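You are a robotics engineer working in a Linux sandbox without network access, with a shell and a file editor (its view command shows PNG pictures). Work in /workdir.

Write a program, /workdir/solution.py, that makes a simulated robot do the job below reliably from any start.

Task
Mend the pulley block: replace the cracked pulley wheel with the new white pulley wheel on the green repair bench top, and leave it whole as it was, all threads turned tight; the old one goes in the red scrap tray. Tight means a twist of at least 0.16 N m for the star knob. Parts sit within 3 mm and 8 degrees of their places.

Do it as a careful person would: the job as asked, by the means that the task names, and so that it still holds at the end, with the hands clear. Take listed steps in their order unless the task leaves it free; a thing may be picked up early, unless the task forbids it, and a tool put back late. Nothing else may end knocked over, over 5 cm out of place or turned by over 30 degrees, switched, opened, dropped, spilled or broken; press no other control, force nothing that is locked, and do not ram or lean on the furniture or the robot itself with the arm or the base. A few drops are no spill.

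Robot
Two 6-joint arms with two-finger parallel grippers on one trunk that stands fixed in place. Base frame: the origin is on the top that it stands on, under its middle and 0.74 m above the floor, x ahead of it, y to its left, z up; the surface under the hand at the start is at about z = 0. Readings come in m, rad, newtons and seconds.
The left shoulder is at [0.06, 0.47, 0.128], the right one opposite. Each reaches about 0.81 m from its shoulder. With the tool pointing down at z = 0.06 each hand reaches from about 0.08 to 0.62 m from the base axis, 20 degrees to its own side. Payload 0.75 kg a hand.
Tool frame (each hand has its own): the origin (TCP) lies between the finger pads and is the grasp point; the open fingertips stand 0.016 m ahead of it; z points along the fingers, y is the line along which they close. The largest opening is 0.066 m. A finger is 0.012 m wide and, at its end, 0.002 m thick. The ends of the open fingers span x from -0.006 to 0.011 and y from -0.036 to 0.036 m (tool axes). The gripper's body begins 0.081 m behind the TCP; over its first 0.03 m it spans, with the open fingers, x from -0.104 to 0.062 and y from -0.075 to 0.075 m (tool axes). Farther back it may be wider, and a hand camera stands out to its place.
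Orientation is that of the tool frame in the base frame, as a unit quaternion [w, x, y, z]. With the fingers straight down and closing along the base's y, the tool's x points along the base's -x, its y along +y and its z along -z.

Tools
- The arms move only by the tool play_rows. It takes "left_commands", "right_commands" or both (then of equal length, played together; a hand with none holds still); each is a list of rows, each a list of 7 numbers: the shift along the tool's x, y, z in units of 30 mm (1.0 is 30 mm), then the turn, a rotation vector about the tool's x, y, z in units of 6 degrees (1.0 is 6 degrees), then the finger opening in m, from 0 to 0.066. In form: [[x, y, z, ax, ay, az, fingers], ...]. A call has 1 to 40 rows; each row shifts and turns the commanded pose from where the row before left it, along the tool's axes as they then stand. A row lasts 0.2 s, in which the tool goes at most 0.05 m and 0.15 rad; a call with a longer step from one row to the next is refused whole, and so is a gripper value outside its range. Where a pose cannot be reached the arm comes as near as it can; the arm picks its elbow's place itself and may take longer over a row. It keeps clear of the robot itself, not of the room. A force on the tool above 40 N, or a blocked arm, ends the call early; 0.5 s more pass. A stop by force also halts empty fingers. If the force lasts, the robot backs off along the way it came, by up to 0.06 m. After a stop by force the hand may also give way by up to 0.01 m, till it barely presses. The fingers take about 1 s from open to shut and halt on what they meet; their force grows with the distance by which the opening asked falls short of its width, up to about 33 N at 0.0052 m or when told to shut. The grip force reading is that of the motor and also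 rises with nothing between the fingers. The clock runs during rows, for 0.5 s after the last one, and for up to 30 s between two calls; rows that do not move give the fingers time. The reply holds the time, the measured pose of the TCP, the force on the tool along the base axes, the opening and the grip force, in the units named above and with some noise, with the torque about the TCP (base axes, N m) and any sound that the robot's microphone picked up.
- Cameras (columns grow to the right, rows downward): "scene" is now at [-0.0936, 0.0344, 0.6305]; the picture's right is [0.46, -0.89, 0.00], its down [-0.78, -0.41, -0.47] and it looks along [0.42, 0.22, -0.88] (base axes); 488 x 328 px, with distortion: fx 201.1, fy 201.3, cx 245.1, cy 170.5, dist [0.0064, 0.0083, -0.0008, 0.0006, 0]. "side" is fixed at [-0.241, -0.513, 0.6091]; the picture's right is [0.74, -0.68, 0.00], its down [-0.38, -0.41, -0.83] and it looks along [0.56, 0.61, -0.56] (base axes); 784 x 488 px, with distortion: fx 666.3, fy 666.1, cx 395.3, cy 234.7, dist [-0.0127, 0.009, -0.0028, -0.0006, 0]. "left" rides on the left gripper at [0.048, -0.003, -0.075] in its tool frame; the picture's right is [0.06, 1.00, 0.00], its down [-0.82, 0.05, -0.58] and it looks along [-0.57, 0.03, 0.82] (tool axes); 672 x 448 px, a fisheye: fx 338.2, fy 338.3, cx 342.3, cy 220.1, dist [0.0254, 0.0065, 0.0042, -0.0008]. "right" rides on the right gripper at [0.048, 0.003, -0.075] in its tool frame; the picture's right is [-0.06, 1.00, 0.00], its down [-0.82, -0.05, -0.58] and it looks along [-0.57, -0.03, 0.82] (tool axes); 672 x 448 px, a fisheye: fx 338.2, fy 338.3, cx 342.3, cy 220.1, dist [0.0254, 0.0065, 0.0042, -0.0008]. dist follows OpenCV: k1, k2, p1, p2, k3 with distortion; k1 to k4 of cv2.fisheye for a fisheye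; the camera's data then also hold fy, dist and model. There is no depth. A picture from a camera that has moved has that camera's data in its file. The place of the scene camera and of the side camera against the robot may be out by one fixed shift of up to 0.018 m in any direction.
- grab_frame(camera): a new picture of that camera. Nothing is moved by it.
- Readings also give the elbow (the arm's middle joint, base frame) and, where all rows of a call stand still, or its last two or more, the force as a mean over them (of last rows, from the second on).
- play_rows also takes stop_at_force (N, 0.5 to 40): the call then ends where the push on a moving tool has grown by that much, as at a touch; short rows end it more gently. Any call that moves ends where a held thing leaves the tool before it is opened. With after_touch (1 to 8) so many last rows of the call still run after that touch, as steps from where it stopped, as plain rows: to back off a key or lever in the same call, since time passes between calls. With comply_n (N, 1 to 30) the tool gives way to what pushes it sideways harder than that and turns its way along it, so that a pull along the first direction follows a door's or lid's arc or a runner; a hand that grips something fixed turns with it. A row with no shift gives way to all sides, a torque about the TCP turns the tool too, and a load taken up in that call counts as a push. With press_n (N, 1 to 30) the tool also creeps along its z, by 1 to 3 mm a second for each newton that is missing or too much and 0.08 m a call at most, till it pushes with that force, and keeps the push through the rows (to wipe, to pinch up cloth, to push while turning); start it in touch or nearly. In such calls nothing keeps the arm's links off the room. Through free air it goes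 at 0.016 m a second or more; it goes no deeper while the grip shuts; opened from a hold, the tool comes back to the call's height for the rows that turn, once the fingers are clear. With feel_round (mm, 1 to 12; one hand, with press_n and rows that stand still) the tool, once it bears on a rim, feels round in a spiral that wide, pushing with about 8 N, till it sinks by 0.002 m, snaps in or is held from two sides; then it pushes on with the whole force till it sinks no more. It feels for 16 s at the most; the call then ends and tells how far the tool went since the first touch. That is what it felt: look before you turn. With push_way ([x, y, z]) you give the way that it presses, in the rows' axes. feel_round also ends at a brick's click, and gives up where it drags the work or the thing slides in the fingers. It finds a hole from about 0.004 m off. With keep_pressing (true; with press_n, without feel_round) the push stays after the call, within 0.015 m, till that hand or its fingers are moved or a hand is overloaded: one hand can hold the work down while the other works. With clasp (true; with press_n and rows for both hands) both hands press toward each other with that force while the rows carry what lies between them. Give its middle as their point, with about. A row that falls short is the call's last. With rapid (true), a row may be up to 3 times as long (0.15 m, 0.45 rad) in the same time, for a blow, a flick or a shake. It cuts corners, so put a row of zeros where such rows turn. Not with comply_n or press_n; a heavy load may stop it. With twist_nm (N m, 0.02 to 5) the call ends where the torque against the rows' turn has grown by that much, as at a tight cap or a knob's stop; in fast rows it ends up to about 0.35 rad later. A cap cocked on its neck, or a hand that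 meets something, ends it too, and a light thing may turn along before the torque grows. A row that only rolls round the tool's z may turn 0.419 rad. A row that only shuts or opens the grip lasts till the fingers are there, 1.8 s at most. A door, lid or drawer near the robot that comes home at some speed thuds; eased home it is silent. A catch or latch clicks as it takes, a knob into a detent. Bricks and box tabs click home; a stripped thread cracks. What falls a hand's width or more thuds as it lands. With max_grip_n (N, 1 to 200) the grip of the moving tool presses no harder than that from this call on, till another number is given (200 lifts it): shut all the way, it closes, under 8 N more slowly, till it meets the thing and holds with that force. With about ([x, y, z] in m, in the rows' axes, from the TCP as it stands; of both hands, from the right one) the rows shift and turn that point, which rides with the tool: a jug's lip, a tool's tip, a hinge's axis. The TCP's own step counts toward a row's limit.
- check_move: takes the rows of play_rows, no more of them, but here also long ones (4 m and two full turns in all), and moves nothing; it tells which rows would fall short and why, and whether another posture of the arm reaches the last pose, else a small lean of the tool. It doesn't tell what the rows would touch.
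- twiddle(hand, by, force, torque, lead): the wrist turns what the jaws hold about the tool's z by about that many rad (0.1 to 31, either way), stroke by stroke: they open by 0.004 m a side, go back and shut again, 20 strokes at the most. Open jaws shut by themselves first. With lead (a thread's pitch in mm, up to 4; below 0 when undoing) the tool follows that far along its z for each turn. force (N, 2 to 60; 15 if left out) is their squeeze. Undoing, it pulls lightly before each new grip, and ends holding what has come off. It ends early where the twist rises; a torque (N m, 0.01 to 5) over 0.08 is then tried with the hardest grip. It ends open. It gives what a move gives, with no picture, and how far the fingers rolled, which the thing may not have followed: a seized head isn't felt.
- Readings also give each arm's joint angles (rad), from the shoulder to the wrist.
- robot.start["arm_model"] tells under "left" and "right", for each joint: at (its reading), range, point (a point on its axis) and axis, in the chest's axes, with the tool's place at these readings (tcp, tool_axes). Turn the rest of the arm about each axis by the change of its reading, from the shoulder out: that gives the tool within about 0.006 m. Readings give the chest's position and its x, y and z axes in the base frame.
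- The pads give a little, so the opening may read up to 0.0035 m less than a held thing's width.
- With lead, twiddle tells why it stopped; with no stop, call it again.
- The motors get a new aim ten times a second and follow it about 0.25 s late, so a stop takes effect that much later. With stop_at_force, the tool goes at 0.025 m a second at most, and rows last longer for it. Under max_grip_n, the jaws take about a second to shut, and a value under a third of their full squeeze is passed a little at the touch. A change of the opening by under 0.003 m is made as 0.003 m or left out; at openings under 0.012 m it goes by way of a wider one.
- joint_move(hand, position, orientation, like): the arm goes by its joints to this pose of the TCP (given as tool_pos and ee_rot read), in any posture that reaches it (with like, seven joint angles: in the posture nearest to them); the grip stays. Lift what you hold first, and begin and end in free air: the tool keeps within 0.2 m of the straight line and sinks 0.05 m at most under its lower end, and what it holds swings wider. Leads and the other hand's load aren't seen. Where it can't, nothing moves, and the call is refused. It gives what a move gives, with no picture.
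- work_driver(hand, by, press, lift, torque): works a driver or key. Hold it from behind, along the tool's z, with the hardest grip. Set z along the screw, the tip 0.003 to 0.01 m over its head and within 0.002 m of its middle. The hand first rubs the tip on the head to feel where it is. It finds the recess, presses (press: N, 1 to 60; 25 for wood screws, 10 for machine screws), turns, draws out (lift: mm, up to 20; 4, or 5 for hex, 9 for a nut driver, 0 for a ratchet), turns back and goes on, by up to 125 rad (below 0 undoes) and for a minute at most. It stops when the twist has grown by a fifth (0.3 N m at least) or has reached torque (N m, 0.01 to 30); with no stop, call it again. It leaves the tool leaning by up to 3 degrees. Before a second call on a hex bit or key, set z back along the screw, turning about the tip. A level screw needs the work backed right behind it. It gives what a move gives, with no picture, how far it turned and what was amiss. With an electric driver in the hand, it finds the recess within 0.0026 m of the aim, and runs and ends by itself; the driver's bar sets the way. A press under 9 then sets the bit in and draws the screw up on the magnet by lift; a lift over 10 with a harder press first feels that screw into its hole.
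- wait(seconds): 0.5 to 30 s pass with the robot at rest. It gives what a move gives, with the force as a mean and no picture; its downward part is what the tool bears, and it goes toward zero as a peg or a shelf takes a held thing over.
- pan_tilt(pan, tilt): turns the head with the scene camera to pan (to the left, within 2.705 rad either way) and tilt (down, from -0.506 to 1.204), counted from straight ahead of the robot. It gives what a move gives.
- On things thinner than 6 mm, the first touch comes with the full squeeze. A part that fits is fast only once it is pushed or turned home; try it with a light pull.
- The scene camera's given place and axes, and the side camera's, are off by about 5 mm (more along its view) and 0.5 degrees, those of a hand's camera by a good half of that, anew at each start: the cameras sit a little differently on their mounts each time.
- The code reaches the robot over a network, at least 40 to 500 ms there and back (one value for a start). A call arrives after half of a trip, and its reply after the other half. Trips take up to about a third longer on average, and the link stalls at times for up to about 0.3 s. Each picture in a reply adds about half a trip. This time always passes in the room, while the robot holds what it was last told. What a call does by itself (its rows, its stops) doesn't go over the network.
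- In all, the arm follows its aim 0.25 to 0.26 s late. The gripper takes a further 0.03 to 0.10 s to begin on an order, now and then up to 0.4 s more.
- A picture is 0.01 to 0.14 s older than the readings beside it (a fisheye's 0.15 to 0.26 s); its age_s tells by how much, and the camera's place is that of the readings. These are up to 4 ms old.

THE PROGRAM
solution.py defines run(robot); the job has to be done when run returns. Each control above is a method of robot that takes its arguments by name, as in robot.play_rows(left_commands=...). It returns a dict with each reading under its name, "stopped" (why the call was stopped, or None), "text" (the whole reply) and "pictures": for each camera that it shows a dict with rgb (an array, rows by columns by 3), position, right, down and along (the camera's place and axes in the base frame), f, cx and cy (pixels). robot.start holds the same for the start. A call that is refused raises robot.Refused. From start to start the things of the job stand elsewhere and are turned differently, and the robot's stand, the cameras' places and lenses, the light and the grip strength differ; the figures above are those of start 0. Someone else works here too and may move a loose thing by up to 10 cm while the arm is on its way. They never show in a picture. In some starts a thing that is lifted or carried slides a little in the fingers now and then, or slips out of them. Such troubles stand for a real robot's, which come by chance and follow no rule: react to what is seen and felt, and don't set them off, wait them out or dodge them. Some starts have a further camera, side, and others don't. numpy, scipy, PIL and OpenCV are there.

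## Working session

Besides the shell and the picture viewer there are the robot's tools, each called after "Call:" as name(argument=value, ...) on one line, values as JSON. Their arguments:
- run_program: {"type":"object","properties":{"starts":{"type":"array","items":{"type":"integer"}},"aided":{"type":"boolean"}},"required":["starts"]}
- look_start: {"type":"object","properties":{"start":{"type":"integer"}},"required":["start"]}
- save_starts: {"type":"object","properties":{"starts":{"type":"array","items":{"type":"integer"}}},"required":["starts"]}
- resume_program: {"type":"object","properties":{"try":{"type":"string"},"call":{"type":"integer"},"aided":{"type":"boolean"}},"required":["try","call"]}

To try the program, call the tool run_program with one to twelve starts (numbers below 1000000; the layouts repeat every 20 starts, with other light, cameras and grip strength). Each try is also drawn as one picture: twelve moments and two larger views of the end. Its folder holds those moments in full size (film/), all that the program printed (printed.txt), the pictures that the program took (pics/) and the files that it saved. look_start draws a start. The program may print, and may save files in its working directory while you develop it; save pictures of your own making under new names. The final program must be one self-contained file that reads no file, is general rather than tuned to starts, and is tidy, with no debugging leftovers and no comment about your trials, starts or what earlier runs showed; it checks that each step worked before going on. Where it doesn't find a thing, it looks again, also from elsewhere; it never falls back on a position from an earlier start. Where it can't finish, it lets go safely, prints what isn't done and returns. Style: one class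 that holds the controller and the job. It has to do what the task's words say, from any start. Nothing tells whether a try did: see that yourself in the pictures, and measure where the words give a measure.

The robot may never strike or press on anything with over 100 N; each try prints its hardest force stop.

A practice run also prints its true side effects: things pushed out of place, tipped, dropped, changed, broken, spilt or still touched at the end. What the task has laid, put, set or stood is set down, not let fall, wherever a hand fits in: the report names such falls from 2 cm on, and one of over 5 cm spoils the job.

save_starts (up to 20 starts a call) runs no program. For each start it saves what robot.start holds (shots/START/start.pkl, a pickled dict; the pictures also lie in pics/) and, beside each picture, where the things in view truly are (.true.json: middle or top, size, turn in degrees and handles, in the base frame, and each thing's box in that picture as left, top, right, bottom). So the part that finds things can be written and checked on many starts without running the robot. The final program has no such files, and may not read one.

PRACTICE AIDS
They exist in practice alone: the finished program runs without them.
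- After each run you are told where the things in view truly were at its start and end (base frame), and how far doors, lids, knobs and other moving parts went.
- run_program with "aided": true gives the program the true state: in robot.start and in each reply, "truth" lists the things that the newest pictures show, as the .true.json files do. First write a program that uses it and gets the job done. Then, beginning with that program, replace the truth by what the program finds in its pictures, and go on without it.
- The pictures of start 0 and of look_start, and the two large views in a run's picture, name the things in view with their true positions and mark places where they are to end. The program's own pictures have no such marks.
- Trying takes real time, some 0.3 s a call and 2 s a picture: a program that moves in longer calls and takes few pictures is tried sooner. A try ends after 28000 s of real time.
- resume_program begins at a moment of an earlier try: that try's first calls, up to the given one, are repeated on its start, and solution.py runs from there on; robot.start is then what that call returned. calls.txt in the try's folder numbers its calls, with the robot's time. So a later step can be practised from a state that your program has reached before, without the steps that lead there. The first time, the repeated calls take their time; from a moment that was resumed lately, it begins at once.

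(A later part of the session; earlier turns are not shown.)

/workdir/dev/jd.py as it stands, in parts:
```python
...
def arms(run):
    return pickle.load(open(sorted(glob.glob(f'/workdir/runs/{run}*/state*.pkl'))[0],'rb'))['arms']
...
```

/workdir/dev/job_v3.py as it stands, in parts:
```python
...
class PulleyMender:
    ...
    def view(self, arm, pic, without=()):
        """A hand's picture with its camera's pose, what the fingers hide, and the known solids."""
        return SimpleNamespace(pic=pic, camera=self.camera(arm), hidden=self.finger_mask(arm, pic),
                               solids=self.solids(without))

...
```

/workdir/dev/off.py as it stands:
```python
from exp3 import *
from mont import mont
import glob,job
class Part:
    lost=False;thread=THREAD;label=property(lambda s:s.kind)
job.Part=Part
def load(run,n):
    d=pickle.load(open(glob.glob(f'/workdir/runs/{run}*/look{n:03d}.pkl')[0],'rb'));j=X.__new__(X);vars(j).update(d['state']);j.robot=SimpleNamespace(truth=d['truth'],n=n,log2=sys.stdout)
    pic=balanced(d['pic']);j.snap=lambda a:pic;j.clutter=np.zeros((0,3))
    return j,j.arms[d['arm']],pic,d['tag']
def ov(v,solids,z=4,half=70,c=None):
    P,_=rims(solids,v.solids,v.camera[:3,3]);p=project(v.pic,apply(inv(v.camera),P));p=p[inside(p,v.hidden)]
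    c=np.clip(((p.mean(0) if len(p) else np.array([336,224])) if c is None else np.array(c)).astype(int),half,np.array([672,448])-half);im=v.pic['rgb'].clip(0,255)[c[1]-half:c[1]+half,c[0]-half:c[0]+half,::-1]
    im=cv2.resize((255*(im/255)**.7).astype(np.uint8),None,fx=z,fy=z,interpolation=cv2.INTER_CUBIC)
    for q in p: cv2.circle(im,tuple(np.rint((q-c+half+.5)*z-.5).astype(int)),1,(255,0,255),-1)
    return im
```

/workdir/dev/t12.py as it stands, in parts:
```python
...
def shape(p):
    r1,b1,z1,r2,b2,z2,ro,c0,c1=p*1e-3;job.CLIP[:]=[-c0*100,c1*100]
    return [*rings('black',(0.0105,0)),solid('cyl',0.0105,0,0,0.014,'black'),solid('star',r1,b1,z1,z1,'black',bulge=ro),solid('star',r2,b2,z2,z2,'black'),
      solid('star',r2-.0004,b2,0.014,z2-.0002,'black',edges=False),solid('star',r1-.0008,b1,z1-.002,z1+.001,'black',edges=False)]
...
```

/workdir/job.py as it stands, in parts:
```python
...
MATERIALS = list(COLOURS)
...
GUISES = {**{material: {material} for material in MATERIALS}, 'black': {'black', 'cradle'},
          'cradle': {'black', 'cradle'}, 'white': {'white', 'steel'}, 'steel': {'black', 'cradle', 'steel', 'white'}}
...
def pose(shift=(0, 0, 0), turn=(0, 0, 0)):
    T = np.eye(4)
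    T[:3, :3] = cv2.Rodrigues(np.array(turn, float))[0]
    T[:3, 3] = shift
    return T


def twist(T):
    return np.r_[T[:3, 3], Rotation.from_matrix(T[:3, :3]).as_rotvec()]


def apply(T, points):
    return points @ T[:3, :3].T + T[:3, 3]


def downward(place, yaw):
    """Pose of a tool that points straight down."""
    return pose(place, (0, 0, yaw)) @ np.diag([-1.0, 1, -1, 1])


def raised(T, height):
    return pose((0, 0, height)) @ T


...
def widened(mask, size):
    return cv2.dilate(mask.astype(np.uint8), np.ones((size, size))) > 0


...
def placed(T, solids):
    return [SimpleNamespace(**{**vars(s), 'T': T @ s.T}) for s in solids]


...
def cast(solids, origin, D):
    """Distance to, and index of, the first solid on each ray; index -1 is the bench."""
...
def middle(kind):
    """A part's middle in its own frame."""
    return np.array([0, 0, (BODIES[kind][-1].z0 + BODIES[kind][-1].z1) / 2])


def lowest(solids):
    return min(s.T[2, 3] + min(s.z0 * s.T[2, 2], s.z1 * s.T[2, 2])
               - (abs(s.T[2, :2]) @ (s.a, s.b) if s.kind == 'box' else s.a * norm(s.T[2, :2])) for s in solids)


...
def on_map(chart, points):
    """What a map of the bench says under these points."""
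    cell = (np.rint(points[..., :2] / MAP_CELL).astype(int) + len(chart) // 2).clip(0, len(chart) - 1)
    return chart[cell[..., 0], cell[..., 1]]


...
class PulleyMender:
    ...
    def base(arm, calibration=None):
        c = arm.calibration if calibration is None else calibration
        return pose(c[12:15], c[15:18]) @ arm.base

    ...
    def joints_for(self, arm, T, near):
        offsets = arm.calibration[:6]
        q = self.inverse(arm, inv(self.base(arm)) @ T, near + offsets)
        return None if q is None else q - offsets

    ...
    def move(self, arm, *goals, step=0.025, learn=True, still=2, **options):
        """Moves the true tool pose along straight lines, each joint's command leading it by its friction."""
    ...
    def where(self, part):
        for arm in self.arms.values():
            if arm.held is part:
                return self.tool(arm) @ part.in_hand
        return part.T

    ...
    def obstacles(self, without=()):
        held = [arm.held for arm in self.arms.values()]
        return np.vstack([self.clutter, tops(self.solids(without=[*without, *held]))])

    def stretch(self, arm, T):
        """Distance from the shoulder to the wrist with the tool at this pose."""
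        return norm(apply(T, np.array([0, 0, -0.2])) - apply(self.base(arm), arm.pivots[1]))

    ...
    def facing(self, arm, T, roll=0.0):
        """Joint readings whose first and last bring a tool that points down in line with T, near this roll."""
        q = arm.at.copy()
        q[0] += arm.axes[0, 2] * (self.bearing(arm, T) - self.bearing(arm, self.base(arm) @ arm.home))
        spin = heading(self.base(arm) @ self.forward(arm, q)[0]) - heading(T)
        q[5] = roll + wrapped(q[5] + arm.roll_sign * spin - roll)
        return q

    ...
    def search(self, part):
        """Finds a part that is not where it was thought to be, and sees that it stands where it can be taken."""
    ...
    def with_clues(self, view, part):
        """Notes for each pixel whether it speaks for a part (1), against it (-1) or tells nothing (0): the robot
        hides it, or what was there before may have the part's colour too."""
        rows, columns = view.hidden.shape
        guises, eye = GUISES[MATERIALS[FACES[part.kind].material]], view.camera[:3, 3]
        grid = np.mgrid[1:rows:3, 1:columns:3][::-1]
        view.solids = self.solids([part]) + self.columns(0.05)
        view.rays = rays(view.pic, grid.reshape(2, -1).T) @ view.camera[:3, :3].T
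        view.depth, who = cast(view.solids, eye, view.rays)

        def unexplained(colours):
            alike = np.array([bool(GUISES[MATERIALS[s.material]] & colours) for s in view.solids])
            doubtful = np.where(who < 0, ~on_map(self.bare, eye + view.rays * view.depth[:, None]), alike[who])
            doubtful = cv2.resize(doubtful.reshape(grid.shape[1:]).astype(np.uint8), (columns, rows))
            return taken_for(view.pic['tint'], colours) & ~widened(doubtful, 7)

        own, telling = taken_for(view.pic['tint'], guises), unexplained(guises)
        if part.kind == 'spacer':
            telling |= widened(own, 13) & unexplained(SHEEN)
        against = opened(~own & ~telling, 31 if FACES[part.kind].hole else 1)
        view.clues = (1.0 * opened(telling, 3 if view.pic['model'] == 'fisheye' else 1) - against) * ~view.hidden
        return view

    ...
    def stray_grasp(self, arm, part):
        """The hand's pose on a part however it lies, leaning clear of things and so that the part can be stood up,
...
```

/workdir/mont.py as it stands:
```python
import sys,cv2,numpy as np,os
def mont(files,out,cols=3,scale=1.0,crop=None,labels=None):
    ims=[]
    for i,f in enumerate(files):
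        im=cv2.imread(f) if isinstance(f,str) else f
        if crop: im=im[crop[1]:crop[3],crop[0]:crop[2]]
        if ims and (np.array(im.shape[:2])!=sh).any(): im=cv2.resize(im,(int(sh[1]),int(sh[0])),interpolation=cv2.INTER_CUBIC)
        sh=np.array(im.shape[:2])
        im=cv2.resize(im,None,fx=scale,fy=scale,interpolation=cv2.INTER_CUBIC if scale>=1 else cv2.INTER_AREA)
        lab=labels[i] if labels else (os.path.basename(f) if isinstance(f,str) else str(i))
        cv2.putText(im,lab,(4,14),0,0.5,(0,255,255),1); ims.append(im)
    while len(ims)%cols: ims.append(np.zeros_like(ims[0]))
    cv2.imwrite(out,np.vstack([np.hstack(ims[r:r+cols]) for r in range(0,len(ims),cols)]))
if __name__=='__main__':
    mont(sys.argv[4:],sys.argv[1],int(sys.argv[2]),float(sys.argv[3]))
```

```bash
cd /workdir; cat > solution.py <<'EOF'
import sys; sys.path[:0]=['/workdir/frozen']
import job
sys.path[1:1]=['/workdir/dev']
from drop import *
def run(robot):
    j=PulleyMender(robot);a=j.arms['left']
    T0=downward((0.2,0.33,0.12),0);j.move(a,T0)
    f=open('probe.txt','w')
    for bear in (-1.9,-1.2,-0.3):
      for roll in (-1.5,0,1.5):
        for z in (0.02,0.06,0.14):
            way=np.array([np.cos(bear),np.sin(bear),0]);path=[a.command];ds=np.arange(0.22,0.03,-0.02)
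            for d in ds: path.append(downward(np.array([.06,.47,z])+d*way,bear+roll))
            steps=[twist(inv(A)@B) for A,B in zip(path,path[1:])]
            rows=[[*(s[:3]/0.03),*(np.degrees(s[3:])/6),0.066] for s in steps]
            try: t=robot.check_move(left_commands=rows)['text']
            except robot.Refused as e: t=str(e)
            print(bear,roll,z,[round(float(j.stretch(a,T)),3) for T in path[1:]],t[:400],file=f,flush=True)
EOF
```

```text
(no output)
```

Call:
run_program(starts=[9])

```text
start 9: the program ran to its end; ended at 9 s after 28 calls; force stops 0; side effects: none; picture: runs/033_start9/film.png
truly, at the start (base frame, m): white pulley wheel middle [0.25, 0.1, 0.037], turned -90.0 degrees; white pulley wheel middle [0.114, 0.335, 0.009], turned -32.0 degrees; cover plate middle [0.25, 0.057, 0.058], turned -90.0 degrees; thick washer middle [0.25, 0.1, 0.066], turned -90.0 degrees; thick washer middle [0.25, 0.014, 0.066], turned -90.0 degrees; star knob middle [0.25, 0.1, 0.084], turned -90.0 degrees; star knob middle [0.25, 0.014, 0.084], turned -90.0 degrees; cracked pulley wheel middle [0.25, 0.015, 0.037], turned -90.0 degrees; red scrap tray top [0.169, -0.146, 0.004], turned -105.0 degrees; pulley leaflet middle [0.499, 0.063, 0.133], turned -100.0 degrees; axle plate middle [0.25, 0.057, 0.047], turned -90.0 degrees; tap body middle [0.318, -0.312, 0.032], turned -90.0 degrees; valve stem middle [0.23, -0.288, 0.041], turned -90.0 degrees; red scrap tray middle [0.169, -0.146, 0.016], turned -105.0 degrees; valve stem middle [0.23, -0.333, 0.041], turned -90.0 degrees; black gasket middle [0.23, -0.374, 0.039], turned -90.0 degrees
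truly, at the end (base frame, m): white pulley wheel middle [0.25, 0.1, 0.037], turned -90.0 degrees; white pulley wheel middle [0.114, 0.335, 0.009], turned -32.0 degrees; cover plate middle [0.25, 0.057, 0.058], turned -90.0 degrees; thick washer middle [0.25, 0.1, 0.066], turned -90.0 degrees; thick washer middle [0.25, 0.014, 0.066], turned -90.0 degrees; star knob middle [0.25, 0.1, 0.084], turned -90.0 degrees; star knob middle [0.25, 0.014, 0.084], turned -90.0 degrees; cracked pulley wheel middle [0.25, 0.015, 0.037], turned -90.0 degrees; red scrap tray top [0.169, -0.146, 0.004], turned -105.0 degrees; tap body middle [0.318, -0.312, 0.032], turned -90.0 degrees; valve stem middle [0.23, -0.288, 0.041], turned -90.0 degrees; axle plate middle [0.25, 0.057, 0.047], turned -90.0 degrees; red scrap tray middle [0.169, -0.146, 0.016], turned -105.0 degrees; pulley leaflet middle [0.499, 0.063, 0.133], turned -100.0 degrees; valve stem middle [0.23, -0.333, 0.041], turned -90.0 degrees; yellow welcome box lid flap middle [-0.117, 0.315, 0.002], turned to 0.0 degrees (shut 90.0, open 0.0)
truly, parts that move: yellow welcome box lid flap turns from 90 (shut) to 0 (open) degrees: 0 at the start, 0 to 0 on the way, 0 at the end
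```

```bash
cd /workdir; cut -c1-420 runs/033_start9/probe.txt
```

```text
-1.9 -1.5 0.02 [0.239, 0.22, 0.202, 0.185, 0.168, 0.151, 0.136, 0.122, 0.11, 0.1] left hand would fall short: row 1, 2, 3, 4, 5, 6, 7, 8, 9, 10 (row 1: joint 6 at its end (1 is at the shoulder); short by 0.111 m and 1.292 rad; no clear posture reaches the last pose from here)
-1.9 -1.5 0.06 [0.257, 0.24, 0.223, 0.208, 0.193, 0.179, 0.166, 0.154, 0.145, 0.138] left hand would fall short: row 1, 2, 3, 4, 5, 6, 7, 8, 9, 10 (row 1: joint 6 at its end (1 is at the shoulder); short by 0.104 m and 1.274 rad; no clear posture reaches the last pose from here)
-1.9 -1.5 0.14 [0.306, 0.292, 0.278, 0.266, 0.254, 0.244, 0.235, 0.227, 0.22, 0.216] left hand would fall short: row 1, 2, 3, 4, 5, 6, 7, 8, 9, 10 (row 1: joint 6 at its end (1 is at the shoulder); short by 0.1 m and 1.274 rad; no clear posture reaches the last pose from here)
-1.9 0 0.02 [0.239, 0.22, 0.202, 0.185, 0.168, 0.151, 0.136, 0.122, 0.11, 0.1] left hand would fall short: row 6, 7, 8, 9, 10 (row 6: the arm would meet the robot's body; short by 0.012 m and 0.0 rad; no clear posture reaches the last pose from here)
-1.9 0 0.06 [0.257, 0.24, 0.223, 0.208, 0.193, 0.179, 0.166, 0.154, 0.145, 0.138] left hand would fall short: row 6, 7, 8, 9, 10 (row 6: the arm would meet the robot's body; short by 0.004 m and 0.0 rad; no clear posture reaches the last pose from here)
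-1.9 0 0.14 [0.306, 0.292, 0.278, 0.266, 0.254, 0.244, 0.235, 0.227, 0.22, 0.216] left hand would fall short: row 10 (row 10: the arm would meet the robot's body; short by 0.012 m and 0.0 rad; no clear posture reaches the last pose from here)
-1.9 1.5 0.02 [0.239, 0.22, 0.202, 0.185, 0.168, 0.151, 0.136, 0.122, 0.11, 0.1] left hand would fall short: row 4, 5, 6, 7, 8, 9, 10 (row 4: the arm would meet the robot's body; short by 0.015 m and 0.0 rad; no clear posture reaches the last pose from here)
-1.9 1.5 0.06 [0.257, 0.24, 0.223, 0.208, 0.193, 0.179, 0.166, 0.154, 0.145, 0.138] left hand would fall short: row 4, 5, 6, 7, 8, 9, 10 (row 4: the arm would meet the robot's body; short by 0.01 m and 0.0 rad; no clear posture reaches the last pose from here)
-1.9 1.5 0.14 [0.306, 0.292, 0.278, 0.266, 0.254, 0.244, 0.235, 0.227, 0.22, 0.216] left hand would fall short: row 9, 10 (row 9: the arm would meet the robot's body; short by 0.015 m and 0.0 rad; no clear posture reaches the last pose from here)
-1.2 -1.5 0.02 [0.238, 0.22, 0.202, 0.185, 0.167, 0.151, 0.136, 0.122, 0.11, 0.1] left hand would fall short: row 4, 5, 6, 7, 8, 9, 10 (row 4: the arm would meet the robot's body; short by 0.012 m and 0.0 rad; no clear posture reaches the last pose from here)
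-1.2 -1.5 0.06 [0.257, 0.24, 0.223, 0.207, 0.192, 0.178, 0.166, 0.154, 0.145, 0.138] left hand would fall short: row 5, 6, 7, 8, 9, 10 (row 5: the arm would meet the robot's body; short by 0.022 m and 0.0 rad; no clear posture reaches the last pose from here)
-1.2 -1.5 0.14 [0.306, 0.291, 0.278, 0.266, 0.254, 0.244, 0.234, 0.227, 0.22, 0.216] left hand would fall short: row 9, 10 (row 9: the arm would meet the robot's body; short by 0.012 m and 0.0 rad; no clear posture reaches the last pose from here)
-1.2 0 0.02 [0.238, 0.22, 0.202, 0.185, 0.167, 0.151, 0.136, 0.122, 0.11, 0.1] left hand would fall short: row 6, 7, 8, 9, 10 (row 6: the arm would meet the robot's body; short by 0.017 m and 0.0 rad; no clear posture reaches the last pose from here)
-1.2 0 0.06 [0.257, 0.24, 0.223, 0.207, 0.192, 0.178, 0.166, 0.154, 0.145, 0.138] left hand would fall short: row 6, 7, 8, 9, 10 (row 6: the arm would meet the robot's body; short by 0.006 m and 0.0 rad; no clear posture reaches the last pose from here)
-1.2 0 0.14 [0.306, 0.291, 0.278, 0.266, 0.254, 0.244, 0.234, 0.227, 0.22, 0.216] left hand would fall short: row 10 (row 10: the arm would meet the robot's body; short by 0.015 m and 0.0 rad; no clear posture reaches the last pose from here)
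-1.2 1.5 0.02 [0.238, 0.22, 0.202, 0.185, 0.167, 0.151, 0.136, 0.122, 0.11, 0.1] left hand would fall short: row 4, 5, 6, 7, 8, 9, 10 (row 4: the arm would meet the robot's body; short by 0.009 m and 0.0 rad; no clear posture reaches the last pose from here)
-1.2 1.5 0.06 [0.257, 0.24, 0.223, 0.207, 0.192, 0.178, 0.166, 0.154, 0.145, 0.138] left hand would fall short: row 5, 6, 7, 8, 9, 10 (row 5: the arm would meet the robot's body; short by 0.022 m and 0.0 rad; no clear posture reaches the last pose from here)
-1.2 1.5 0.14 [0.306, 0.291, 0.278, 0.266, 0.254, 0.244, 0.234, 0.227, 0.22, 0.216] left hand would fall short: row 9, 10 (row 9: the arm would meet the robot's body; short by 0.017 m and 0.0 rad; no clear posture reaches the last pose from here)
-0.3 -1.5 0.02 [0.238, 0.22, 0.202, 0.184, 0.167, 0.151, 0.136, 0.122, 0.11, 0.1] left hand would fall short: row 4, 5, 6, 7, 8, 9, 10 (row 4: the arm would meet the robot's body; short by 0.017 m and 0.0 rad; no clear posture reaches the last pose from here)
-0.3 -1.5 0.06 [0.256, 0.239, 0.223, 0.207, 0.192, 0.178, 0.166, 0.154, 0.145, 0.138] left hand would fall short: row 4, 5, 6, 7, 8, 9, 10 (row 4: the arm would meet the robot's body; short by 0.009 m and 0.0 rad; no clear posture reaches the last pose from here)
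-0.3 -1.5 0.14 [0.305, 0.291, 0.278, 0.266, 0.254, 0.244, 0.234, 0.227, 0.22, 0.216] left hand would fall short: row 9, 10 (row 9: the arm would meet the robot's body; short by 0.015 m and 0.0 rad; no clear posture reaches the last pose from here)
-0.3 0 0.02 [0.238, 0.22, 0.202, 0.184, 0.167, 0.151, 0.136, 0.122, 0.11, 0.1] left hand would fall short: row 6, 7, 8, 9, 10 (row 6: the arm would meet the robot's body; short by 0.02 m and 0.0 rad; no clear posture reaches the last pose from here)
-0.3 0 0.06 [0.256, 0.239, 0.223, 0.207, 0.192, 0.178, 0.166, 0.154, 0.145, 0.138] left hand would fall short: row 6, 7, 8, 9, 10 (row 6: the arm would meet the robot's body; short by 0.01 m and 0.0 rad; no clear posture reaches the last pose from here)
-0.3 0 0.14 [0.305, 0.291, 0.278, 0.266, 0.254, 0.244, 0.234, 0.227, 0.22, 0.216] left hand would fall short: row 10 (row 10: the arm would meet the robot's body; short by 0.016 m and 0.0 rad; no clear posture reaches the last pose from here)
-0.3 1.5 0.02 [0.238, 0.22, 0.202, 0.184, 0.167, 0.151, 0.136, 0.122, 0.11, 0.1] left hand would fall short: row 4, 5, 6, 7, 8, 9, 10 (row 4: the arm would meet the robot's body; short by 0.019 m and 0.0 rad; no clear posture reaches the last pose from here)
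-0.3 1.5 0.06 [0.256, 0.239, 0.223, 0.207, 0.192, 0.178, 0.166, 0.154, 0.145, 0.138] left hand would fall short: row 4, 5, 6, 7, 8, 9, 10 (row 4: the arm would meet the robot's body; short by 0.011 m and 0.0 rad; no clear posture reaches the last pose from here)
-0.3 1.5 0.14 [0.305, 0.291, 0.278, 0.266, 0.254, 0.244, 0.234, 0.227, 0.22, 0.216] left hand would fall short: row 9, 10 (row 9: the arm would meet the robot's body; short by 0.014 m and 0.0 rad; no clear posture reaches the last pose from here)
```

```bash
cd /workdir; cat > solution.py <<'EOF'
import sys; sys.path[:0]=['/workdir/frozen']
import job,re
sys.path[1:1]=['/workdir/dev']
from drop import *
def run(robot):
    j=PulleyMender(robot);a=j.arms['left']
    T0=downward((0.2,0.25,0.12),-1.0);j.move(a,T0)
    f=open('probe.txt','w')
    def probe(path,ds):
        steps=[twist(inv(A)@B) for A,B in zip(path,path[1:])]
        rows=[[*(s[:3]/0.03),*(np.degrees(s[3:])/6),0.066] for s in steps]
        try: t=robot.check_move(left_commands=rows)['text']
        except robot.Refused as e: return str(e)[:50]
        m=re.search(r'\(row (\d+): ([^;]*); short by ([\d.]+)',t)
        return 'ok' if not m else '%.3f%s'%(ds[int(m[1])-1]+float(m[3]),'' if 'body' in m[2] else '*')
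    for z in (0.018,0.06,0.085,0.11):
        out=[]
        for roll in np.arange(-2.1,2.2,0.35):
            bear=-1.1;way=np.array([np.cos(bear),np.sin(bear),0]);ds=np.arange(0.24,0.03,-0.02)
            out.append(probe([a.command]+[downward(np.array([.06,.47,z])+d*way,bear+roll) for d in ds],ds))
        print('foot',z,*out,file=f,flush=True)
    for ang in (0,0.8,1.5):
      for z in (0.018,0.12):
        out=[]
        for roll in np.arange(-2.1,2.2,0.35):
            way=np.array([np.cos(ang),np.sin(ang),0]);ds=np.arange(0.24,0.01,-0.02)
            out.append(probe([a.command]+[downward(np.array([0,0,z])+d*way,-1.45+roll) for d in ds],ds))
        print('post',ang,z,*out,file=f,flush=True)
EOF
```

```text
(no output)
```

Call:
run_program(starts=[9])

```text
start 9: the program ran to its end; ended at 34 s after 131 calls; force stops 0; side effects: none; picture: runs/034_start9/film.png
truly, at the start (base frame, m): white pulley wheel middle [0.25, 0.1, 0.037], turned -90.0 degrees; white pulley wheel middle [0.114, 0.335, 0.009], turned -32.0 degrees; cover plate middle [0.25, 0.057, 0.058], turned -90.0 degrees; thick washer middle [0.25, 0.1, 0.066], turned -90.0 degrees; thick washer middle [0.25, 0.014, 0.066], turned -90.0 degrees; star knob middle [0.25, 0.1, 0.084], turned -90.0 degrees; star knob middle [0.25, 0.014, 0.084], turned -90.0 degrees; cracked pulley wheel middle [0.25, 0.015, 0.037], turned -90.0 degrees; red scrap tray top [0.169, -0.146, 0.004], turned -105.0 degrees; pulley leaflet middle [0.499, 0.063, 0.133], turned -100.0 degrees; axle plate middle [0.25, 0.057, 0.047], turned -90.0 degrees; tap body middle [0.318, -0.312, 0.032], turned -90.0 degrees; valve stem middle [0.23, -0.288, 0.041], turned -90.0 degrees; red scrap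 tray middle [0.169, -0.146, 0.016], turned -105.0 degrees; valve stem middle [0.23, -0.333, 0.041], turned -90.0 degrees; black gasket middle [0.23, -0.374, 0.039], turned -90.0 degrees
truly, at the end (base frame, m): white pulley wheel middle [0.25, 0.1, 0.037], turned -90.0 degrees; white pulley wheel middle [0.114, 0.335, 0.009], turned -32.0 degrees; cover plate middle [0.25, 0.057, 0.058], turned -90.0 degrees; thick washer middle [0.25, 0.1, 0.066], turned -90.0 degrees; thick washer middle [0.25, 0.014, 0.066], turned -90.0 degrees; star knob middle [0.25, 0.1, 0.084], turned -90.0 degrees; star knob middle [0.25, 0.014, 0.084], turned -90.0 degrees; cracked pulley wheel middle [0.25, 0.015, 0.037], turned -90.0 degrees; red scrap tray top [0.169, -0.146, 0.004], turned -105.0 degrees; axle plate middle [0.25, 0.057, 0.047], turned -90.0 degrees; tap body middle [0.318, -0.312, 0.032], turned -90.0 degrees; valve stem middle [0.23, -0.288, 0.041], turned -90.0 degrees; red scrap tray middle [0.169, -0.146, 0.016], turned -105.0 degrees; pulley leaflet middle [0.499, 0.063, 0.133], turned -100.0 degrees; valve stem middle [0.23, -0.333, 0.041], turned -90.0 degrees; yellow welcome box lid flap middle [-0.117, 0.315, 0.002], turned to 0.0 degrees (shut 90.0, open 0.0)
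truly, parts that move: yellow welcome box lid flap turns from 90 (shut) to 0 (open) degrees: 0 at the start, 0 to 0 on the way, 0 at the end
```

```bash
cd /workdir; cut -c1-420 runs/034_start9/probe.txt
```

```text
foot 0.018 0.177 0.173 0.178 0.173 0.160 0.146 0.148 0.157 0.174 0.176 0.171 0.178 0.172
foot 0.06 0.166 0.164 0.166 0.159 0.149 0.135 0.129 0.144 0.160 0.166 0.163 0.166 0.157
foot 0.085 0.153 0.152 0.154 0.146 0.136 0.128 0.124 0.138 0.149 0.154 0.153 0.152 0.141
foot 0.11 0.099 0.104 0.105 0.105 0.099 0.086 0.074 0.084 0.095 0.103 0.105 0.104 0.103
post 0 0.018 0.105 0.125 0.118 0.094 0.111 0.115 0.114 0.114 0.100 0.087 0.091 0.089 0.092
post 0 0.12 0.070 0.090 0.083 0.034 0.059 0.068 0.065 0.064 0.055 0.043 0.049 0.038 0.051
post 0.8 0.018 0.115 0.106 0.097 0.128 0.124 0.085 0.108 0.114 0.110 0.114 0.104 0.085 0.093
post 0.8 0.12 0.065 0.056 0.096 0.100 0.033 0.048 0.067 0.073 0.073 0.066 0.052 0.056 0.054
post 1.5 0.018 0.113 0.109 0.112 0.105 0.112 0.134 0.129 0.084 0.106 0.114 0.107 0.111 0.104
post 1.5 0.12 0.087 0.086 0.071 0.097 0.125 0.124 0.056 0.074 0.089 0.088 0.085 0.074 0.068
```

```bash
cd /workdir; tail -32 runs/032_start124/log.txt | cut -c1-230; tail -8 runs/032_start124/printed.txt; echo; tail -22 runs/032_start127/log.txt | cut -c1-230; tail -8 runs/032_start127/printed.txt
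```

```text
  610 LYING washer views 3 overlap 0.49 middle [278.86  34.16  12.6 ] tilt 90 az -0 low 0.0 cpu 0.1 TRUTH [([-3, 44, 67], 0), ([145, 275, 14], 90)]
  610 stands False [0.2, 0.16, 0.15]
  610 LYING washer views 3 overlap 0.38 middle [280.7  -26.43  12.6 ] tilt 90 az -4 low 0.0 cpu 0.1 TRUTH [([-3, 44, 67], 0), ([145, 275, 14], 90)]
  610 LYING washer views 3 overlap 0.36 middle [275.66 -80.41  18.  ] tilt 90 az -17 low 5.4 cpu 0.1 TRUTH [([-3, 44, 67], 0), ([145, 275, 14], 90)]
  613 places 1 [[13.0, -210.0, 4.0], [35.0, -169.0, 4.0], [4.0, -178.0, 34.0]]
  638 places 3 [[11.0, -213.0, 4.0], [2.0, -182.0, 28.0], [13.0, -151.0, 34.0]]
  664 places 3 [[275.0, 187.0, 4.0], [148.0, 274.0, 22.0], [275.0, 154.0, 4.0]]
  670 LYING washer views 3 overlap 0.45 middle [278.04 201.84   7.  ] tilt 0 az 0 low 3.0 cpu 0.1 TRUTH [([-3, 44, 67], 0), ([145, 275, 14], 90)]
  670 LYING washer views 3 overlap 0.35 middle [276.88 146.16  12.6 ] tilt 90 az 173 low 0.0 cpu 0.1 TRUTH [([-3, 44, 67], 0), ([145, 275, 14], 90)]
  676 LYING washer views 3 overlap 0.50 middle [149.92 273.6   13.  ] tilt 90 az -75 low 0.4 cpu 0.1 TRUTH [([-3, 44, 67], 0), ([145, 275, 14], 90)]
  676 stands False [0.38, 0.32, 0.17]
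  682 LYING washer views 3 overlap 0.36 middle [278.04 196.46   4.  ] tilt 0 az 0 low 0.0 cpu 0.1 TRUTH [([-3, 44, 67], 0), ([145, 275, 14], 90)]
  682 LYING washer views 3 overlap 0.33 middle [280.63 122.72   4.  ] tilt 0 az 0 low 0.0 cpu 0.1 TRUTH [([-3, 44, 67], 0), ([145, 275, 14], 90)]
  682 LYING washer views 3 overlap 0.34 middle [279.13 158.84   4.  ] tilt 0 az 0 low 0.0 cpu 0.1 TRUTH [([-3, 44, 67], 0), ([145, 275, 14], 90)]
  688 places 3 [[-163.0, 366.0, 4.0], [-201.0, 366.0, 4.0], [-37.0, -47.0, 70.0]]
  701 places 3 [[16.0, -202.0, 4.0], [38.0, -170.0, 4.0], [-15.0, -211.0, 34.0]]
  725 places 3 [[284.0, -150.0, 4.0], [284.0, -183.0, 4.0], [281.0, -91.0, 4.0]]
  731 LYING washer views 3 overlap 0.42 middle [ 287.58 -150.     10.  ] tilt 0 az 0 low 6.0 cpu 0.1 TRUTH [([-3, 44, 67], 0), ([145, 275, 14], 90)]
  731 LYING washer views 3 overlap 0.42 middle [ 289.08 -183.12   11.  ] tilt 0 az 0 low 7.0 cpu 0.1 TRUTH [([-3, 44, 67], 0), ([145, 275, 14], 90)]
  731 LYING washer views 3 overlap 0.55 middle [282.4  -93.16  12.6 ] tilt 90 az 6 low 0.0 cpu 0.1 TRUTH [([-3, 44, 67], 0), ([145, 275, 14], 90)]
  731 stands False [0.21, 0.21, 0.18]
  731 stray room 0.7
  731 SEARCH FAILED the washer is out of reach [([-3, 44, 67], 0), ([145, 275, 14], 90)]
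  731 FREE HANDS
  733 SEARCH washer
  739 places 3 [[286.0, -149.0, 4.0], [286.0, -186.0, 4.0], [282.0, -25.0, 4.0]]
  745 LYING washer views 3 overlap 0.42 middle [ 288.83 -149.09    5.  ] tilt 0 az 0 low 1.0 cpu 0.1 TRUTH [([-3, 44, 67], 0), ([145, 275, 14], 90)]
  745 LYING washer views 3 overlap 0.41 middle [ 288.83 -180.71    5.  ] tilt 0 az 0 low 1.0 cpu 0.1 TRUTH [([-3, 44, 67], 0), ([145, 275, 14], 90)]
  745 LYING washer views 3 overlap 0.56 middle [282.15 -93.41  12.6 ] tilt 90 az 3 low 0.0 cpu 0.1 TRUTH [([-3, 44, 67], 0), ([145, 275, 14], 90)]
  745 stands False [0.18, 0.22, 0.16]
  745 stray room 1.1
  745 SEARCH FAILED the washer is out of reach [([-3, 44, 67], 0), ([145, 275, 14], 90)]
Trying again, because the washer slipped out of the fingers.
Trying again, because the washer is out of reach.
Trying again, because the washer is out of reach.
Trying again, because the washer is out of reach.
Trying again, because the washer is out of reach.
Trying again, because the washer is out of reach.
GAVE UP that went wrong six times

  270 locate cover True [ 53.85 345.89   0.88] change [-0.31  0.44  0.99  0.57] [0.87]
  273 gripped cover [ 4.04  0.   18.17] tcp [ 54.46 341.8   19.04] w 0.0314 F [-0.2, -1.5, 2.1] q6 -1.27
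  275 held cover [ 3.74  0.05 17.92] change [ 0.3   0.05  0.25  0.   -0.05  1.04] foot [ 88.06 127.03  36.69] [0.88]
  277 set down 0.7 tcp [ 90.04 121.57  18.63] w 0.0314 F [-5.6, 5.1, 8.3] q6 -0.75
  281 locate cover True [ 90.24 125.25   0.79] change [0.15 0.02 0.79 0.57] [0.88]
  281 CHECKPOINT 5 lay_aside ['cover'] clock 694.0 wall 1191
  283 plate [0.11 0.08 3.45] [0.77]
  289 gripped spacer [ 2.48  0.   17.79] tcp [ -0.36 -45.56  63.78] w 0.0191 F [-0.4, 0.6, -0.2] q6 -0.37
  290 DROP spacer 77
  291 LOST spacer [-70.09  37.57  75.58] stopped: the held thing left the tool (test)
  291 FREE HANDS
  293 SEARCH spacer
  299 places 3 [[-95.0, -2.0, 10.0], [91.0, -177.0, 4.0], [122.0, -184.0, 10.0]]
  305 LYING spacer views 3 overlap 0.81 middle [-93.8   -1.04  10.  ] tilt 90 az -18 low 0.4 cpu 0.1 TRUTH [([2, 43, 51], 0), ([-91, -1, 11], 90)]
  305 stands False [0.42, 0.42, 0.35]
  305 stray room 27.0
  311 picked stray, lean 0 tcp [-90.31  -2.16  63.52] w 0.0188 F [-0.5, -1.5, -4.5] q6 1.04
  311 SEARCH FAILED there is no room on the bench [([2, 43, 51], 0), ([-90, -1, 57], 90)]
  311 FREE HANDS
  312 FREE HANDS
  312 FREE HANDS
  312 FREE HANDS
Trying again, because the cover slipped out of the fingers.
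Trying again, because the spacer slipped out of the fingers.
Trying again, because there is no room on the bench.
Trying again, because there is no room on the bench.
Trying again, because there is no room on the bench.
Trying again, because there is no room on the bench.
Trying again, because there is no room on the bench.
GAVE UP that went wrong six times
```

```bash
cd /workdir/dev; cat t_v.py; cat > t_127.py <<'EOF'
from off import *
import glob
st=pickle.load(open(sorted(glob.glob('/workdir/runs/032_start127/state*.pkl'))[-1],'rb'))
j,arm,pic,tag=load('032_start127',305);j.spots=st['spots'];j.clutter=st['clutter']
part=j.parts['spacer',-1];print(arm.name,part.T[:3,3])
part.T=pose((-0.0938,-0.001,0.01),(0,0,np.radians(-18)))@pose(turn=(0,np.pi/2,0))@pose(-middle('spacer'))
G,room=j.stray_grasp(arm,part);print(G.round(2),room)
part.in_hand=inv(G)@part.T;arm.held=part;print(part.in_hand.round(2))
points=j.obstacles()
spans = norm((j.spots - apply(j.base(arm), arm.pivots[0]))[:, :2], axis=1)
spots = j.spots[(spans > 0.25) & (spans < 0.47)]
room = KDTree(points[:, :2]).query(spots[:, :2])[0]
spot = spots[(room.clip(0, 0.13) - 0.1 * norm(spots, axis=1)).argmax()];print(spot,apply(inv(j.base(arm)),spot),norm((spot - apply(j.base(arm), arm.pivots[0]))[:2]))
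for yaw in np.arange(12) * np.pi / 6:
    G = downward(spot, yaw)
    axis = (G @ part.in_hand)[:3, 2]
    hinge = np.cross(axis, (0, 0, 1)) + 1e-9
    G = pose(turn=hinge / norm(hinge) * min(np.arccos(axis[2].clip(-1, 1)), LEAN)) @ G
    body = placed(G @ part.in_hand, BODIES[part.kind])
    G = pose(spot - apply(body[0].T, middle(part.kind)) * [1, 1, 0]) @ G
    G = raised(G, -min(lowest(body), lowest(placed(G, FINGERTIPS)) - 0.002))
    seed=j.facing(arm,G);q=j.joints_for(arm,G,seed)
    print(round(yaw,2),G[:3,3],round(j.stretch(arm,G),3),seed,q)
EOF
python t_127.py
```

```text
from cases import *
rows=[]
for name,kind,ns,c in eval(sys.argv[1]):
    j,part,views,tr=case(name,kind,ns);c=np.array(c)*1e-3
    rows.append(np.hstack([crop(v,c,int(sys.argv[2]),int(sys.argv[3])) for v in views]+[crop(v,c,int(sys.argv[2]),int(sys.argv[3]),clue=True) for v in views]))
cv2.imwrite('/workdir/view/a.png',np.vstack(rows))
left [-0.07  0.04  0.08]
  305 stray room 27.2
[[-0.95  0.31  0.   -0.09]
 [ 0.31  0.95  0.   -0.  ]
 [ 0.    0.   -1.    0.02]
 [ 0.    0.    0.    1.  ]] 0.02724933394408369
[[-0.    0.   -1.    0.01]
 [-0.    1.   -0.    0.  ]
 [ 1.    0.   -0.    0.01]
 [ 0.    0.    0.    1.  ]]
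[0.05 0.34 0.  ] [ 0.3  0.4 -0. ] 0.25024589638882194
0.0 [0.05 0.34 0.02] 0.153 [0.29 0.07 1.37 0.   1.72 0.29] [ 0.52 -0.26  2.82 -1.47  0.28  1.89]
0.52 [0.05 0.34 0.02] 0.198 [0.29 0.07 1.37 0.   1.72 0.81] [ 0.75 -0.11  2.67 -1.07  0.67  2.16]
1.05 [0.05 0.34 0.02] 0.256 [0.29 0.07 1.37 0.   1.72 1.34] [ 0.76  0.05  2.46 -0.78  0.94  2.37]
1.57 [0.05 0.34 0.02] 0.309 [0.29 0.07 1.37 0.   1.72 1.86] [ 0.67  0.18  2.26 -0.54  1.15  2.57]
2.09 [0.05 0.34 0.02] 0.348 [0.29 0.07 1.37 0.   1.72 2.38] [ 0.53  0.28  2.11 -0.32  1.3   2.79]
2.62 [0.06 0.34 0.02] 0.368 [0.29 0.07 1.37 0.   1.72 2.91] [ 0.37  0.33  2.02 -0.11  1.38  3.04]
3.14 [0.06 0.34 0.02] 0.367 [ 0.28  0.07  1.37  0.    1.72 -2.86] [ 0.2   0.32  2.03  0.09  1.38 -2.99]
3.67 [0.06 0.34 0.02] 0.345 [ 0.28  0.07  1.37  0.    1.72 -2.34] [ 0.04  0.27  2.12  0.3   1.29 -2.74]
4.19 [0.05 0.34 0.02] 0.304 [ 0.28  0.07  1.37  0.    1.72 -1.81] [-0.09  0.17  2.28  0.52  1.13 -2.52]
4.71 [0.05 0.34 0.02] 0.25 [ 0.28  0.07  1.37  0.    1.72 -1.29] [-0.18  0.04  2.48  0.76  0.92 -2.32]
5.24 [0.05 0.34 0.02] 0.192 [ 0.28  0.07  1.37  0.    1.72 -0.77] [-0.16 -0.13  2.68  1.07  0.64 -2.11]
5.76 [0.05 0.34 0.02] 0.15 [ 0.28  0.07  1.37  0.    1.72 -0.24] [ 0.1  -0.27  2.83  1.47  0.24 -1.84]
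```

```bash
cd /workdir/dev; cat cases.py; ls ../runs/032_start124/look6[67]* ../runs/032_start124/look7[23]*; python t_v.py "[('032_start124','washer',[672,674,676],(147,275,13)),('032_start124','washer',[727,729,731],(282,-93,12))]" 50 3
```

```text
"""groups of look_round views from drop runs, with the truth"""
from off import *
import re,os
def groups(run):
    out=[]
    for d in sorted(glob.glob(f'/workdir/runs/{run}*')):
        name=os.path.basename(d);looks=sorted(int(f[-7:-4]) for f in glob.glob(d+'/look*.pkl'))
        for l in open(d+'/log.txt'):
            m=re.match(r'\s*(\d+) LYING (\w+) views (\d)',l)
            if m: out.append((name,m[2],[n for n in looks if n<=int(m[1])][-int(m[3]):]))
    return out
def case(name,kind,ns):
    views=[]
    for n in ns:
        j,a,pic,tag=load(name,n);part=next(p for p in j.parts.values() if p.lost)
        views.append(j.with_clues(j.look(a,part),part))
    tr=[(apply(j.base(j.main),np.array(t['centre'])),t) for t in j.robot.truth if NAMES[kind] in t['name'] and 'centre' in t]
    return j,part,views,tr
def crop(v,place,half=55,z=2,solids=None,clue=False):
    c=np.clip(project(v.pic,apply(inv(v.camera),place)).astype(int),half,np.array([672,448])-half);s=np.s_[c[1]-half:c[1]+half,c[0]-half:c[0]+half]
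    im=(255*(v.pic['rgb'].clip(0,255)[s][...,::-1]/255)**.6).astype(np.uint8) if not clue else np.dstack([((v.clues[s]+1)*127).astype(np.uint8)]*3)
    im=cv2.resize(im,None,fx=z,fy=z,interpolation=cv2.INTER_CUBIC)
    if solids:
        g=np.stack(np.meshgrid((np.arange(2*half*z)+.5)/z-.5+c[0]-half,(np.arange(2*half*z)+.5)/z-.5+c[1]-half),-1)
        m=(cast(solids,v.camera[:3,3],rays(v.pic,g.reshape(-1,2))@v.camera[:3,:3].T)[1]>=0).reshape(g.shape[:2]).astype(np.uint8)
        im[m>cv2.erode(m,np.ones((3,3)))]=(255,0,255)
    return im
if __name__=='__main__':
    G=groups('024');rows=[]
    for g in G:
        if len(g[2])<3: continue
        j,part,views,tr=case(*g);c,t=min(tr,key=lambda x:x[0][2] if abs(x[0][0]+113)>3 else 9)
        print(g,np.round(c*1e3),t['tilt'],t['yaw'],[round(j.fit_part(v,part,pose((*c[:2],0)),0.008)[1],2) for v in views])
        rows.append(np.hstack([crop(v,c) for v in views]+[crop(v,c,clue=True) for v in views]))
    cv2.imwrite('/workdir/view/a.png',np.vstack([rows[i] for i in (0,1,2,3,6,7,8)]))
../runs/032_start124/look660.pkl
../runs/032_start124/look662.pkl
../runs/032_start124/look664.pkl
../runs/032_start124/look666.pkl
../runs/032_start124/look668.pkl
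../runs/032_start124/look670.pkl
../runs/032_start124/look672.pkl
../runs/032_start124/look674.pkl
../runs/032_start124/look676.pkl
../runs/032_start124/look678.pkl
../runs/032_start124/look721.pkl
../runs/032_start124/look723.pkl
../runs/032_start124/look725.pkl
../runs/032_start124/look727.pkl
../runs/032_start124/look729.pkl
../runs/032_start124/look731.pkl
../runs/032_start124/look735.pkl
../runs/032_start124/look737.pkl
../runs/032_start124/look739.pkl
```

View /workdir/view/a.png

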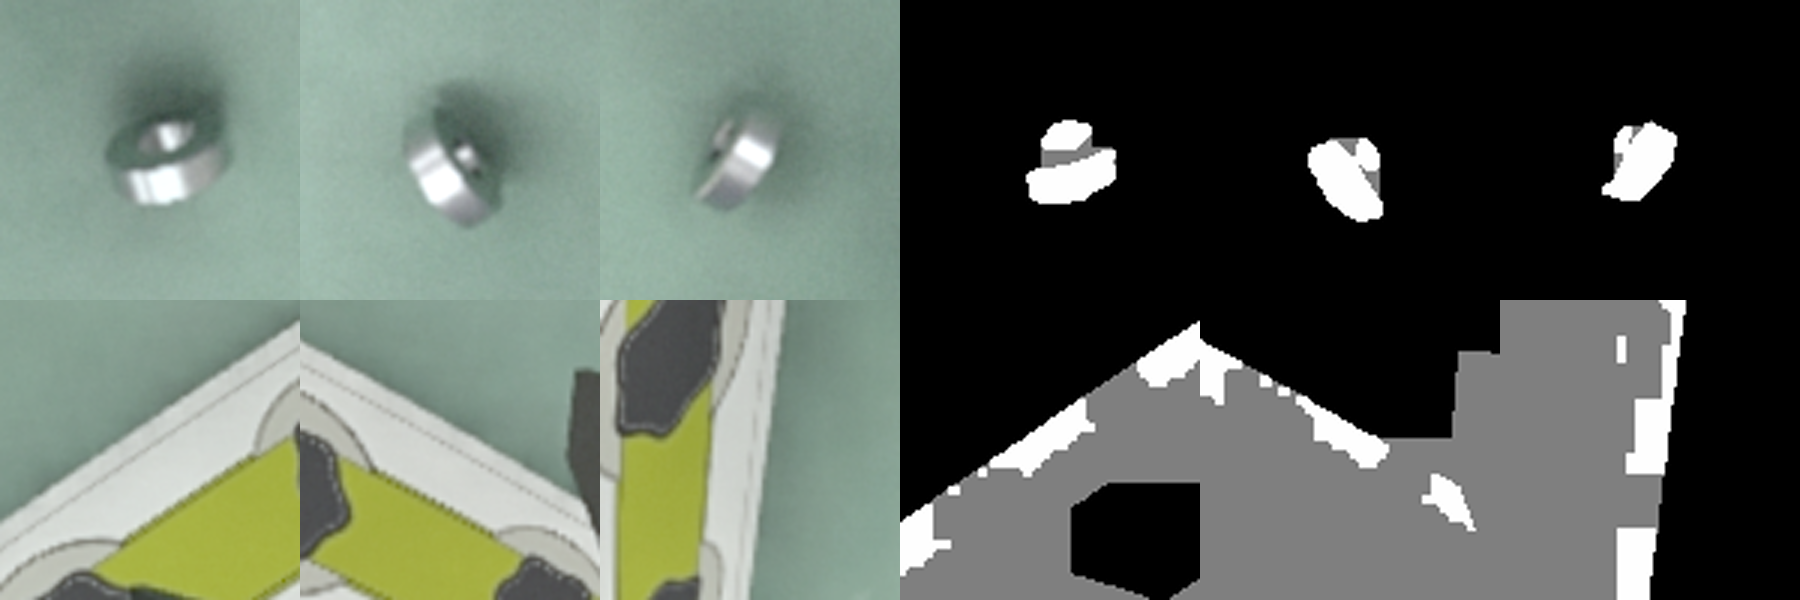

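```bash
cd /workdir; python - <<'EOF'
s=open('job.py').read()
s=s.replace("""        view.depth, who = cast(view.solids, eye, view.rays)

        def unexplained(colours):
            alike = np.array([bool(GUISES[MATERIALS[s.material]] & colours) for s in view.solids])
            doubtful = np.where(who < 0, ~on_map(self.bare, eye + view.rays * view.depth[:, None]), alike[who])
            doubtful = cv2.resize(doubtful.reshape(grid.shape[1:]).astype(np.uint8), (columns, rows))
""","""        view.depth, who = cast(view.solids, eye, view.rays)
        cluttered = on_map(widened(~self.bare, 5), eye + view.rays * view.depth[:, None])

        def unexplained(colours):
            alike = np.array([bool(GUISES[MATERIALS[s.material]] & colours) for s in view.solids])
            doubtful = np.where(who < 0, cluttered, alike[who]).reshape(grid.shape[1:])
            doubtful = cv2.resize(doubtful.astype(np.uint8), (columns, rows))
""")
open('job.py','w').write(s)
EOF
cat dev/t_all.py; cd dev; ls ../runs | sed 's/_.*//' | uniq | tr '\n' ' '; time python t_all.py washer 032 2>&1 | tail -70 | cut -c1-170
```

```text
"""all close searches of drop runs: overlap at true and at false places"""
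from cases import *
from exp3 import _lk,_lp
kinds=sys.argv[1];seen=set();T_,F_=[],[]
for d in sorted(sum((glob.glob(f'/workdir/runs/{r}*') for r in sys.argv[2:]),[])):
    name=os.path.basename(d);looks=sorted(int(f.split('look')[-1][:-4]) for f in glob.glob(d+'/look*.pkl'))
    for l in open(d+'/log.txt'):
        m=re.match(r'\s*(\d+) LYING (\w+) views (\d) overlap (\S+) middle \[(.*?)\]',l)
        if not m or m[2] not in kinds or int(m[1])>999: continue
        mid=np.array(m[5].split(),float)*1e-3;key=(name,m[2],m[3],*np.round(mid[:2]/0.03))
        if key in seen: continue
        seen.add(key);ns=[n for n in looks if n<=int(m[1])][-int(m[3]):];kind=m[2]
        try: j,part,views,tr=case(name,kind,ns)
        except Exception as e: print(name,ns,'skip',repr(e)[:50]);continue
        out=[]
        for p in _lk(views,kind,mid,0.04,j.bare):
            T,o=_lp(views,kind,p);c=apply(T,middle(kind));hit=[t for x,t in tr if norm((x-c)[:2])<0.018]
            up=o>0.4 and PulleyMender.upright_pose(j,part,T,views,o>0.65) is not None
            out.append(f"{'TRUE '+str(hit[0]['tilt']) if hit else 'false'} {o:.2f} t{np.degrees(np.arccos(T[2,2])):.0f}{' UP' if up else ''}");(T_ if hit else F_).append(round(o,2))
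        print(name[:3],name[-2:],ns[-1],kind,len(views),' | '.join(out),flush=True)
print('true',sorted(T_));print('false',sorted(F_)[-25:])
002 003 004 005 006 007 008 009 010 011 012 013 014 015 016 017 018 019 020 021 022 023 024 025 026 027 028 029 030 031 032 033 034 032 20 517 washer 3 TRUE 0 0.86 t0 UP
032 20 564 washer 3 TRUE 90 0.57 t90
032 20 581 washer 3 false 0.59 t90 | TRUE 90 0.53 t90
032 20 638 washer 3 false 0.44 t0 | TRUE 90 0.48 t90
032 20 650 washer 3 
032 20 650 washer 3 
032 20 660 washer 2 
032 20 660 washer 2 
032 20 715 washer 2 
032 20 715 washer 2 
032 20 773 washer 3 TRUE 0 0.86 t0 UP
032 21 112 washer 3 TRUE 0 0.88 t0 UP | false 0.58 t58
032 21 129 washer 3 TRUE 0 0.88 t0 UP
032 21 166 washer 3 TRUE 180 0.85 t0 UP
032 21 387 washer 3 false 0.86 t0 UP
032 22 163 washer 3 TRUE 0 0.85 t0 UP | false 0.00 t0 | false 0.00 t90
032 22 179 washer 3 TRUE 0 0.86 t0 UP
032 22 218 washer 3 TRUE 0 0.90 t0 UP | TRUE 0 0.69 t45
032 22 494 washer 3 TRUE 0 0.87 t0 UP
032 22 538 washer 3 TRUE 0 0.87 t0 UP
032 24 115 washer 3 false 0.19 t0 | TRUE 90 0.17 t90 | false 0.17 t90
032 24 126 washer 3 TRUE 90 0.56 t90
032 24 142 washer 3 TRUE 90 0.46 t90
032 24 148 washer 3 
032 24 148 washer 3 
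032 24 148 washer 3 
032 24 154 washer 3 
032 24 175 washer 3 false 0.53 t48
032 24 175 washer 3 
032 24 175 washer 3 false 0.54 t23 | false 0.38 t68
032 24 214 washer 3 
032 24 275 washer 3 
032 24 275 washer 3 
032 24 275 washer 3 
032 24 289 washer 3 
032 24 302 washer 3 
032 24 302 washer 3 
032 24 302 washer 3 
032 24 471 washer 3 false 0.46 t20
032 25 150 washer 3 TRUE 180 0.83 t0 UP
032 25 182 washer 3 TRUE 0 0.88 t0 UP | false 0.60 t84
032 25 206 washer 3 TRUE 0 0.84 t0 UP
032 25 464 washer 3 TRUE 180 0.83 t0 UP
032 26 370 washer 3 TRUE 0 0.84 t0 UP
032 27 163 washer 3 TRUE 0 0.87 t0 UP | false 0.48 t51
032 27 192 washer 3 TRUE 0 0.87 t0 UP | false 0.56 t41
032 28 400 washer 3 TRUE 0 0.86 t0 UP
032 29 114 washer 3 TRUE 0 0.88 t0 UP
032 29 131 washer 3 TRUE 0 0.84 t0 UP
true [np.float64(0.17), np.float64(0.46), np.float64(0.48), np.float64(0.53), np.float64(0.56), np.float64(0.57), np.float64(0.69), np.float64(0.83), np.float64(0.83), np
false [np.float64(0.0), np.float64(0.0), np.float64(0.17), np.float64(0.19), np.float64(0.38), np.float64(0.44), np.float64(0.46), np.float64(0.48), np.float64(0.53), np.
real	0m55.235s
user	0m52.154s
sys	0m2.908s
```

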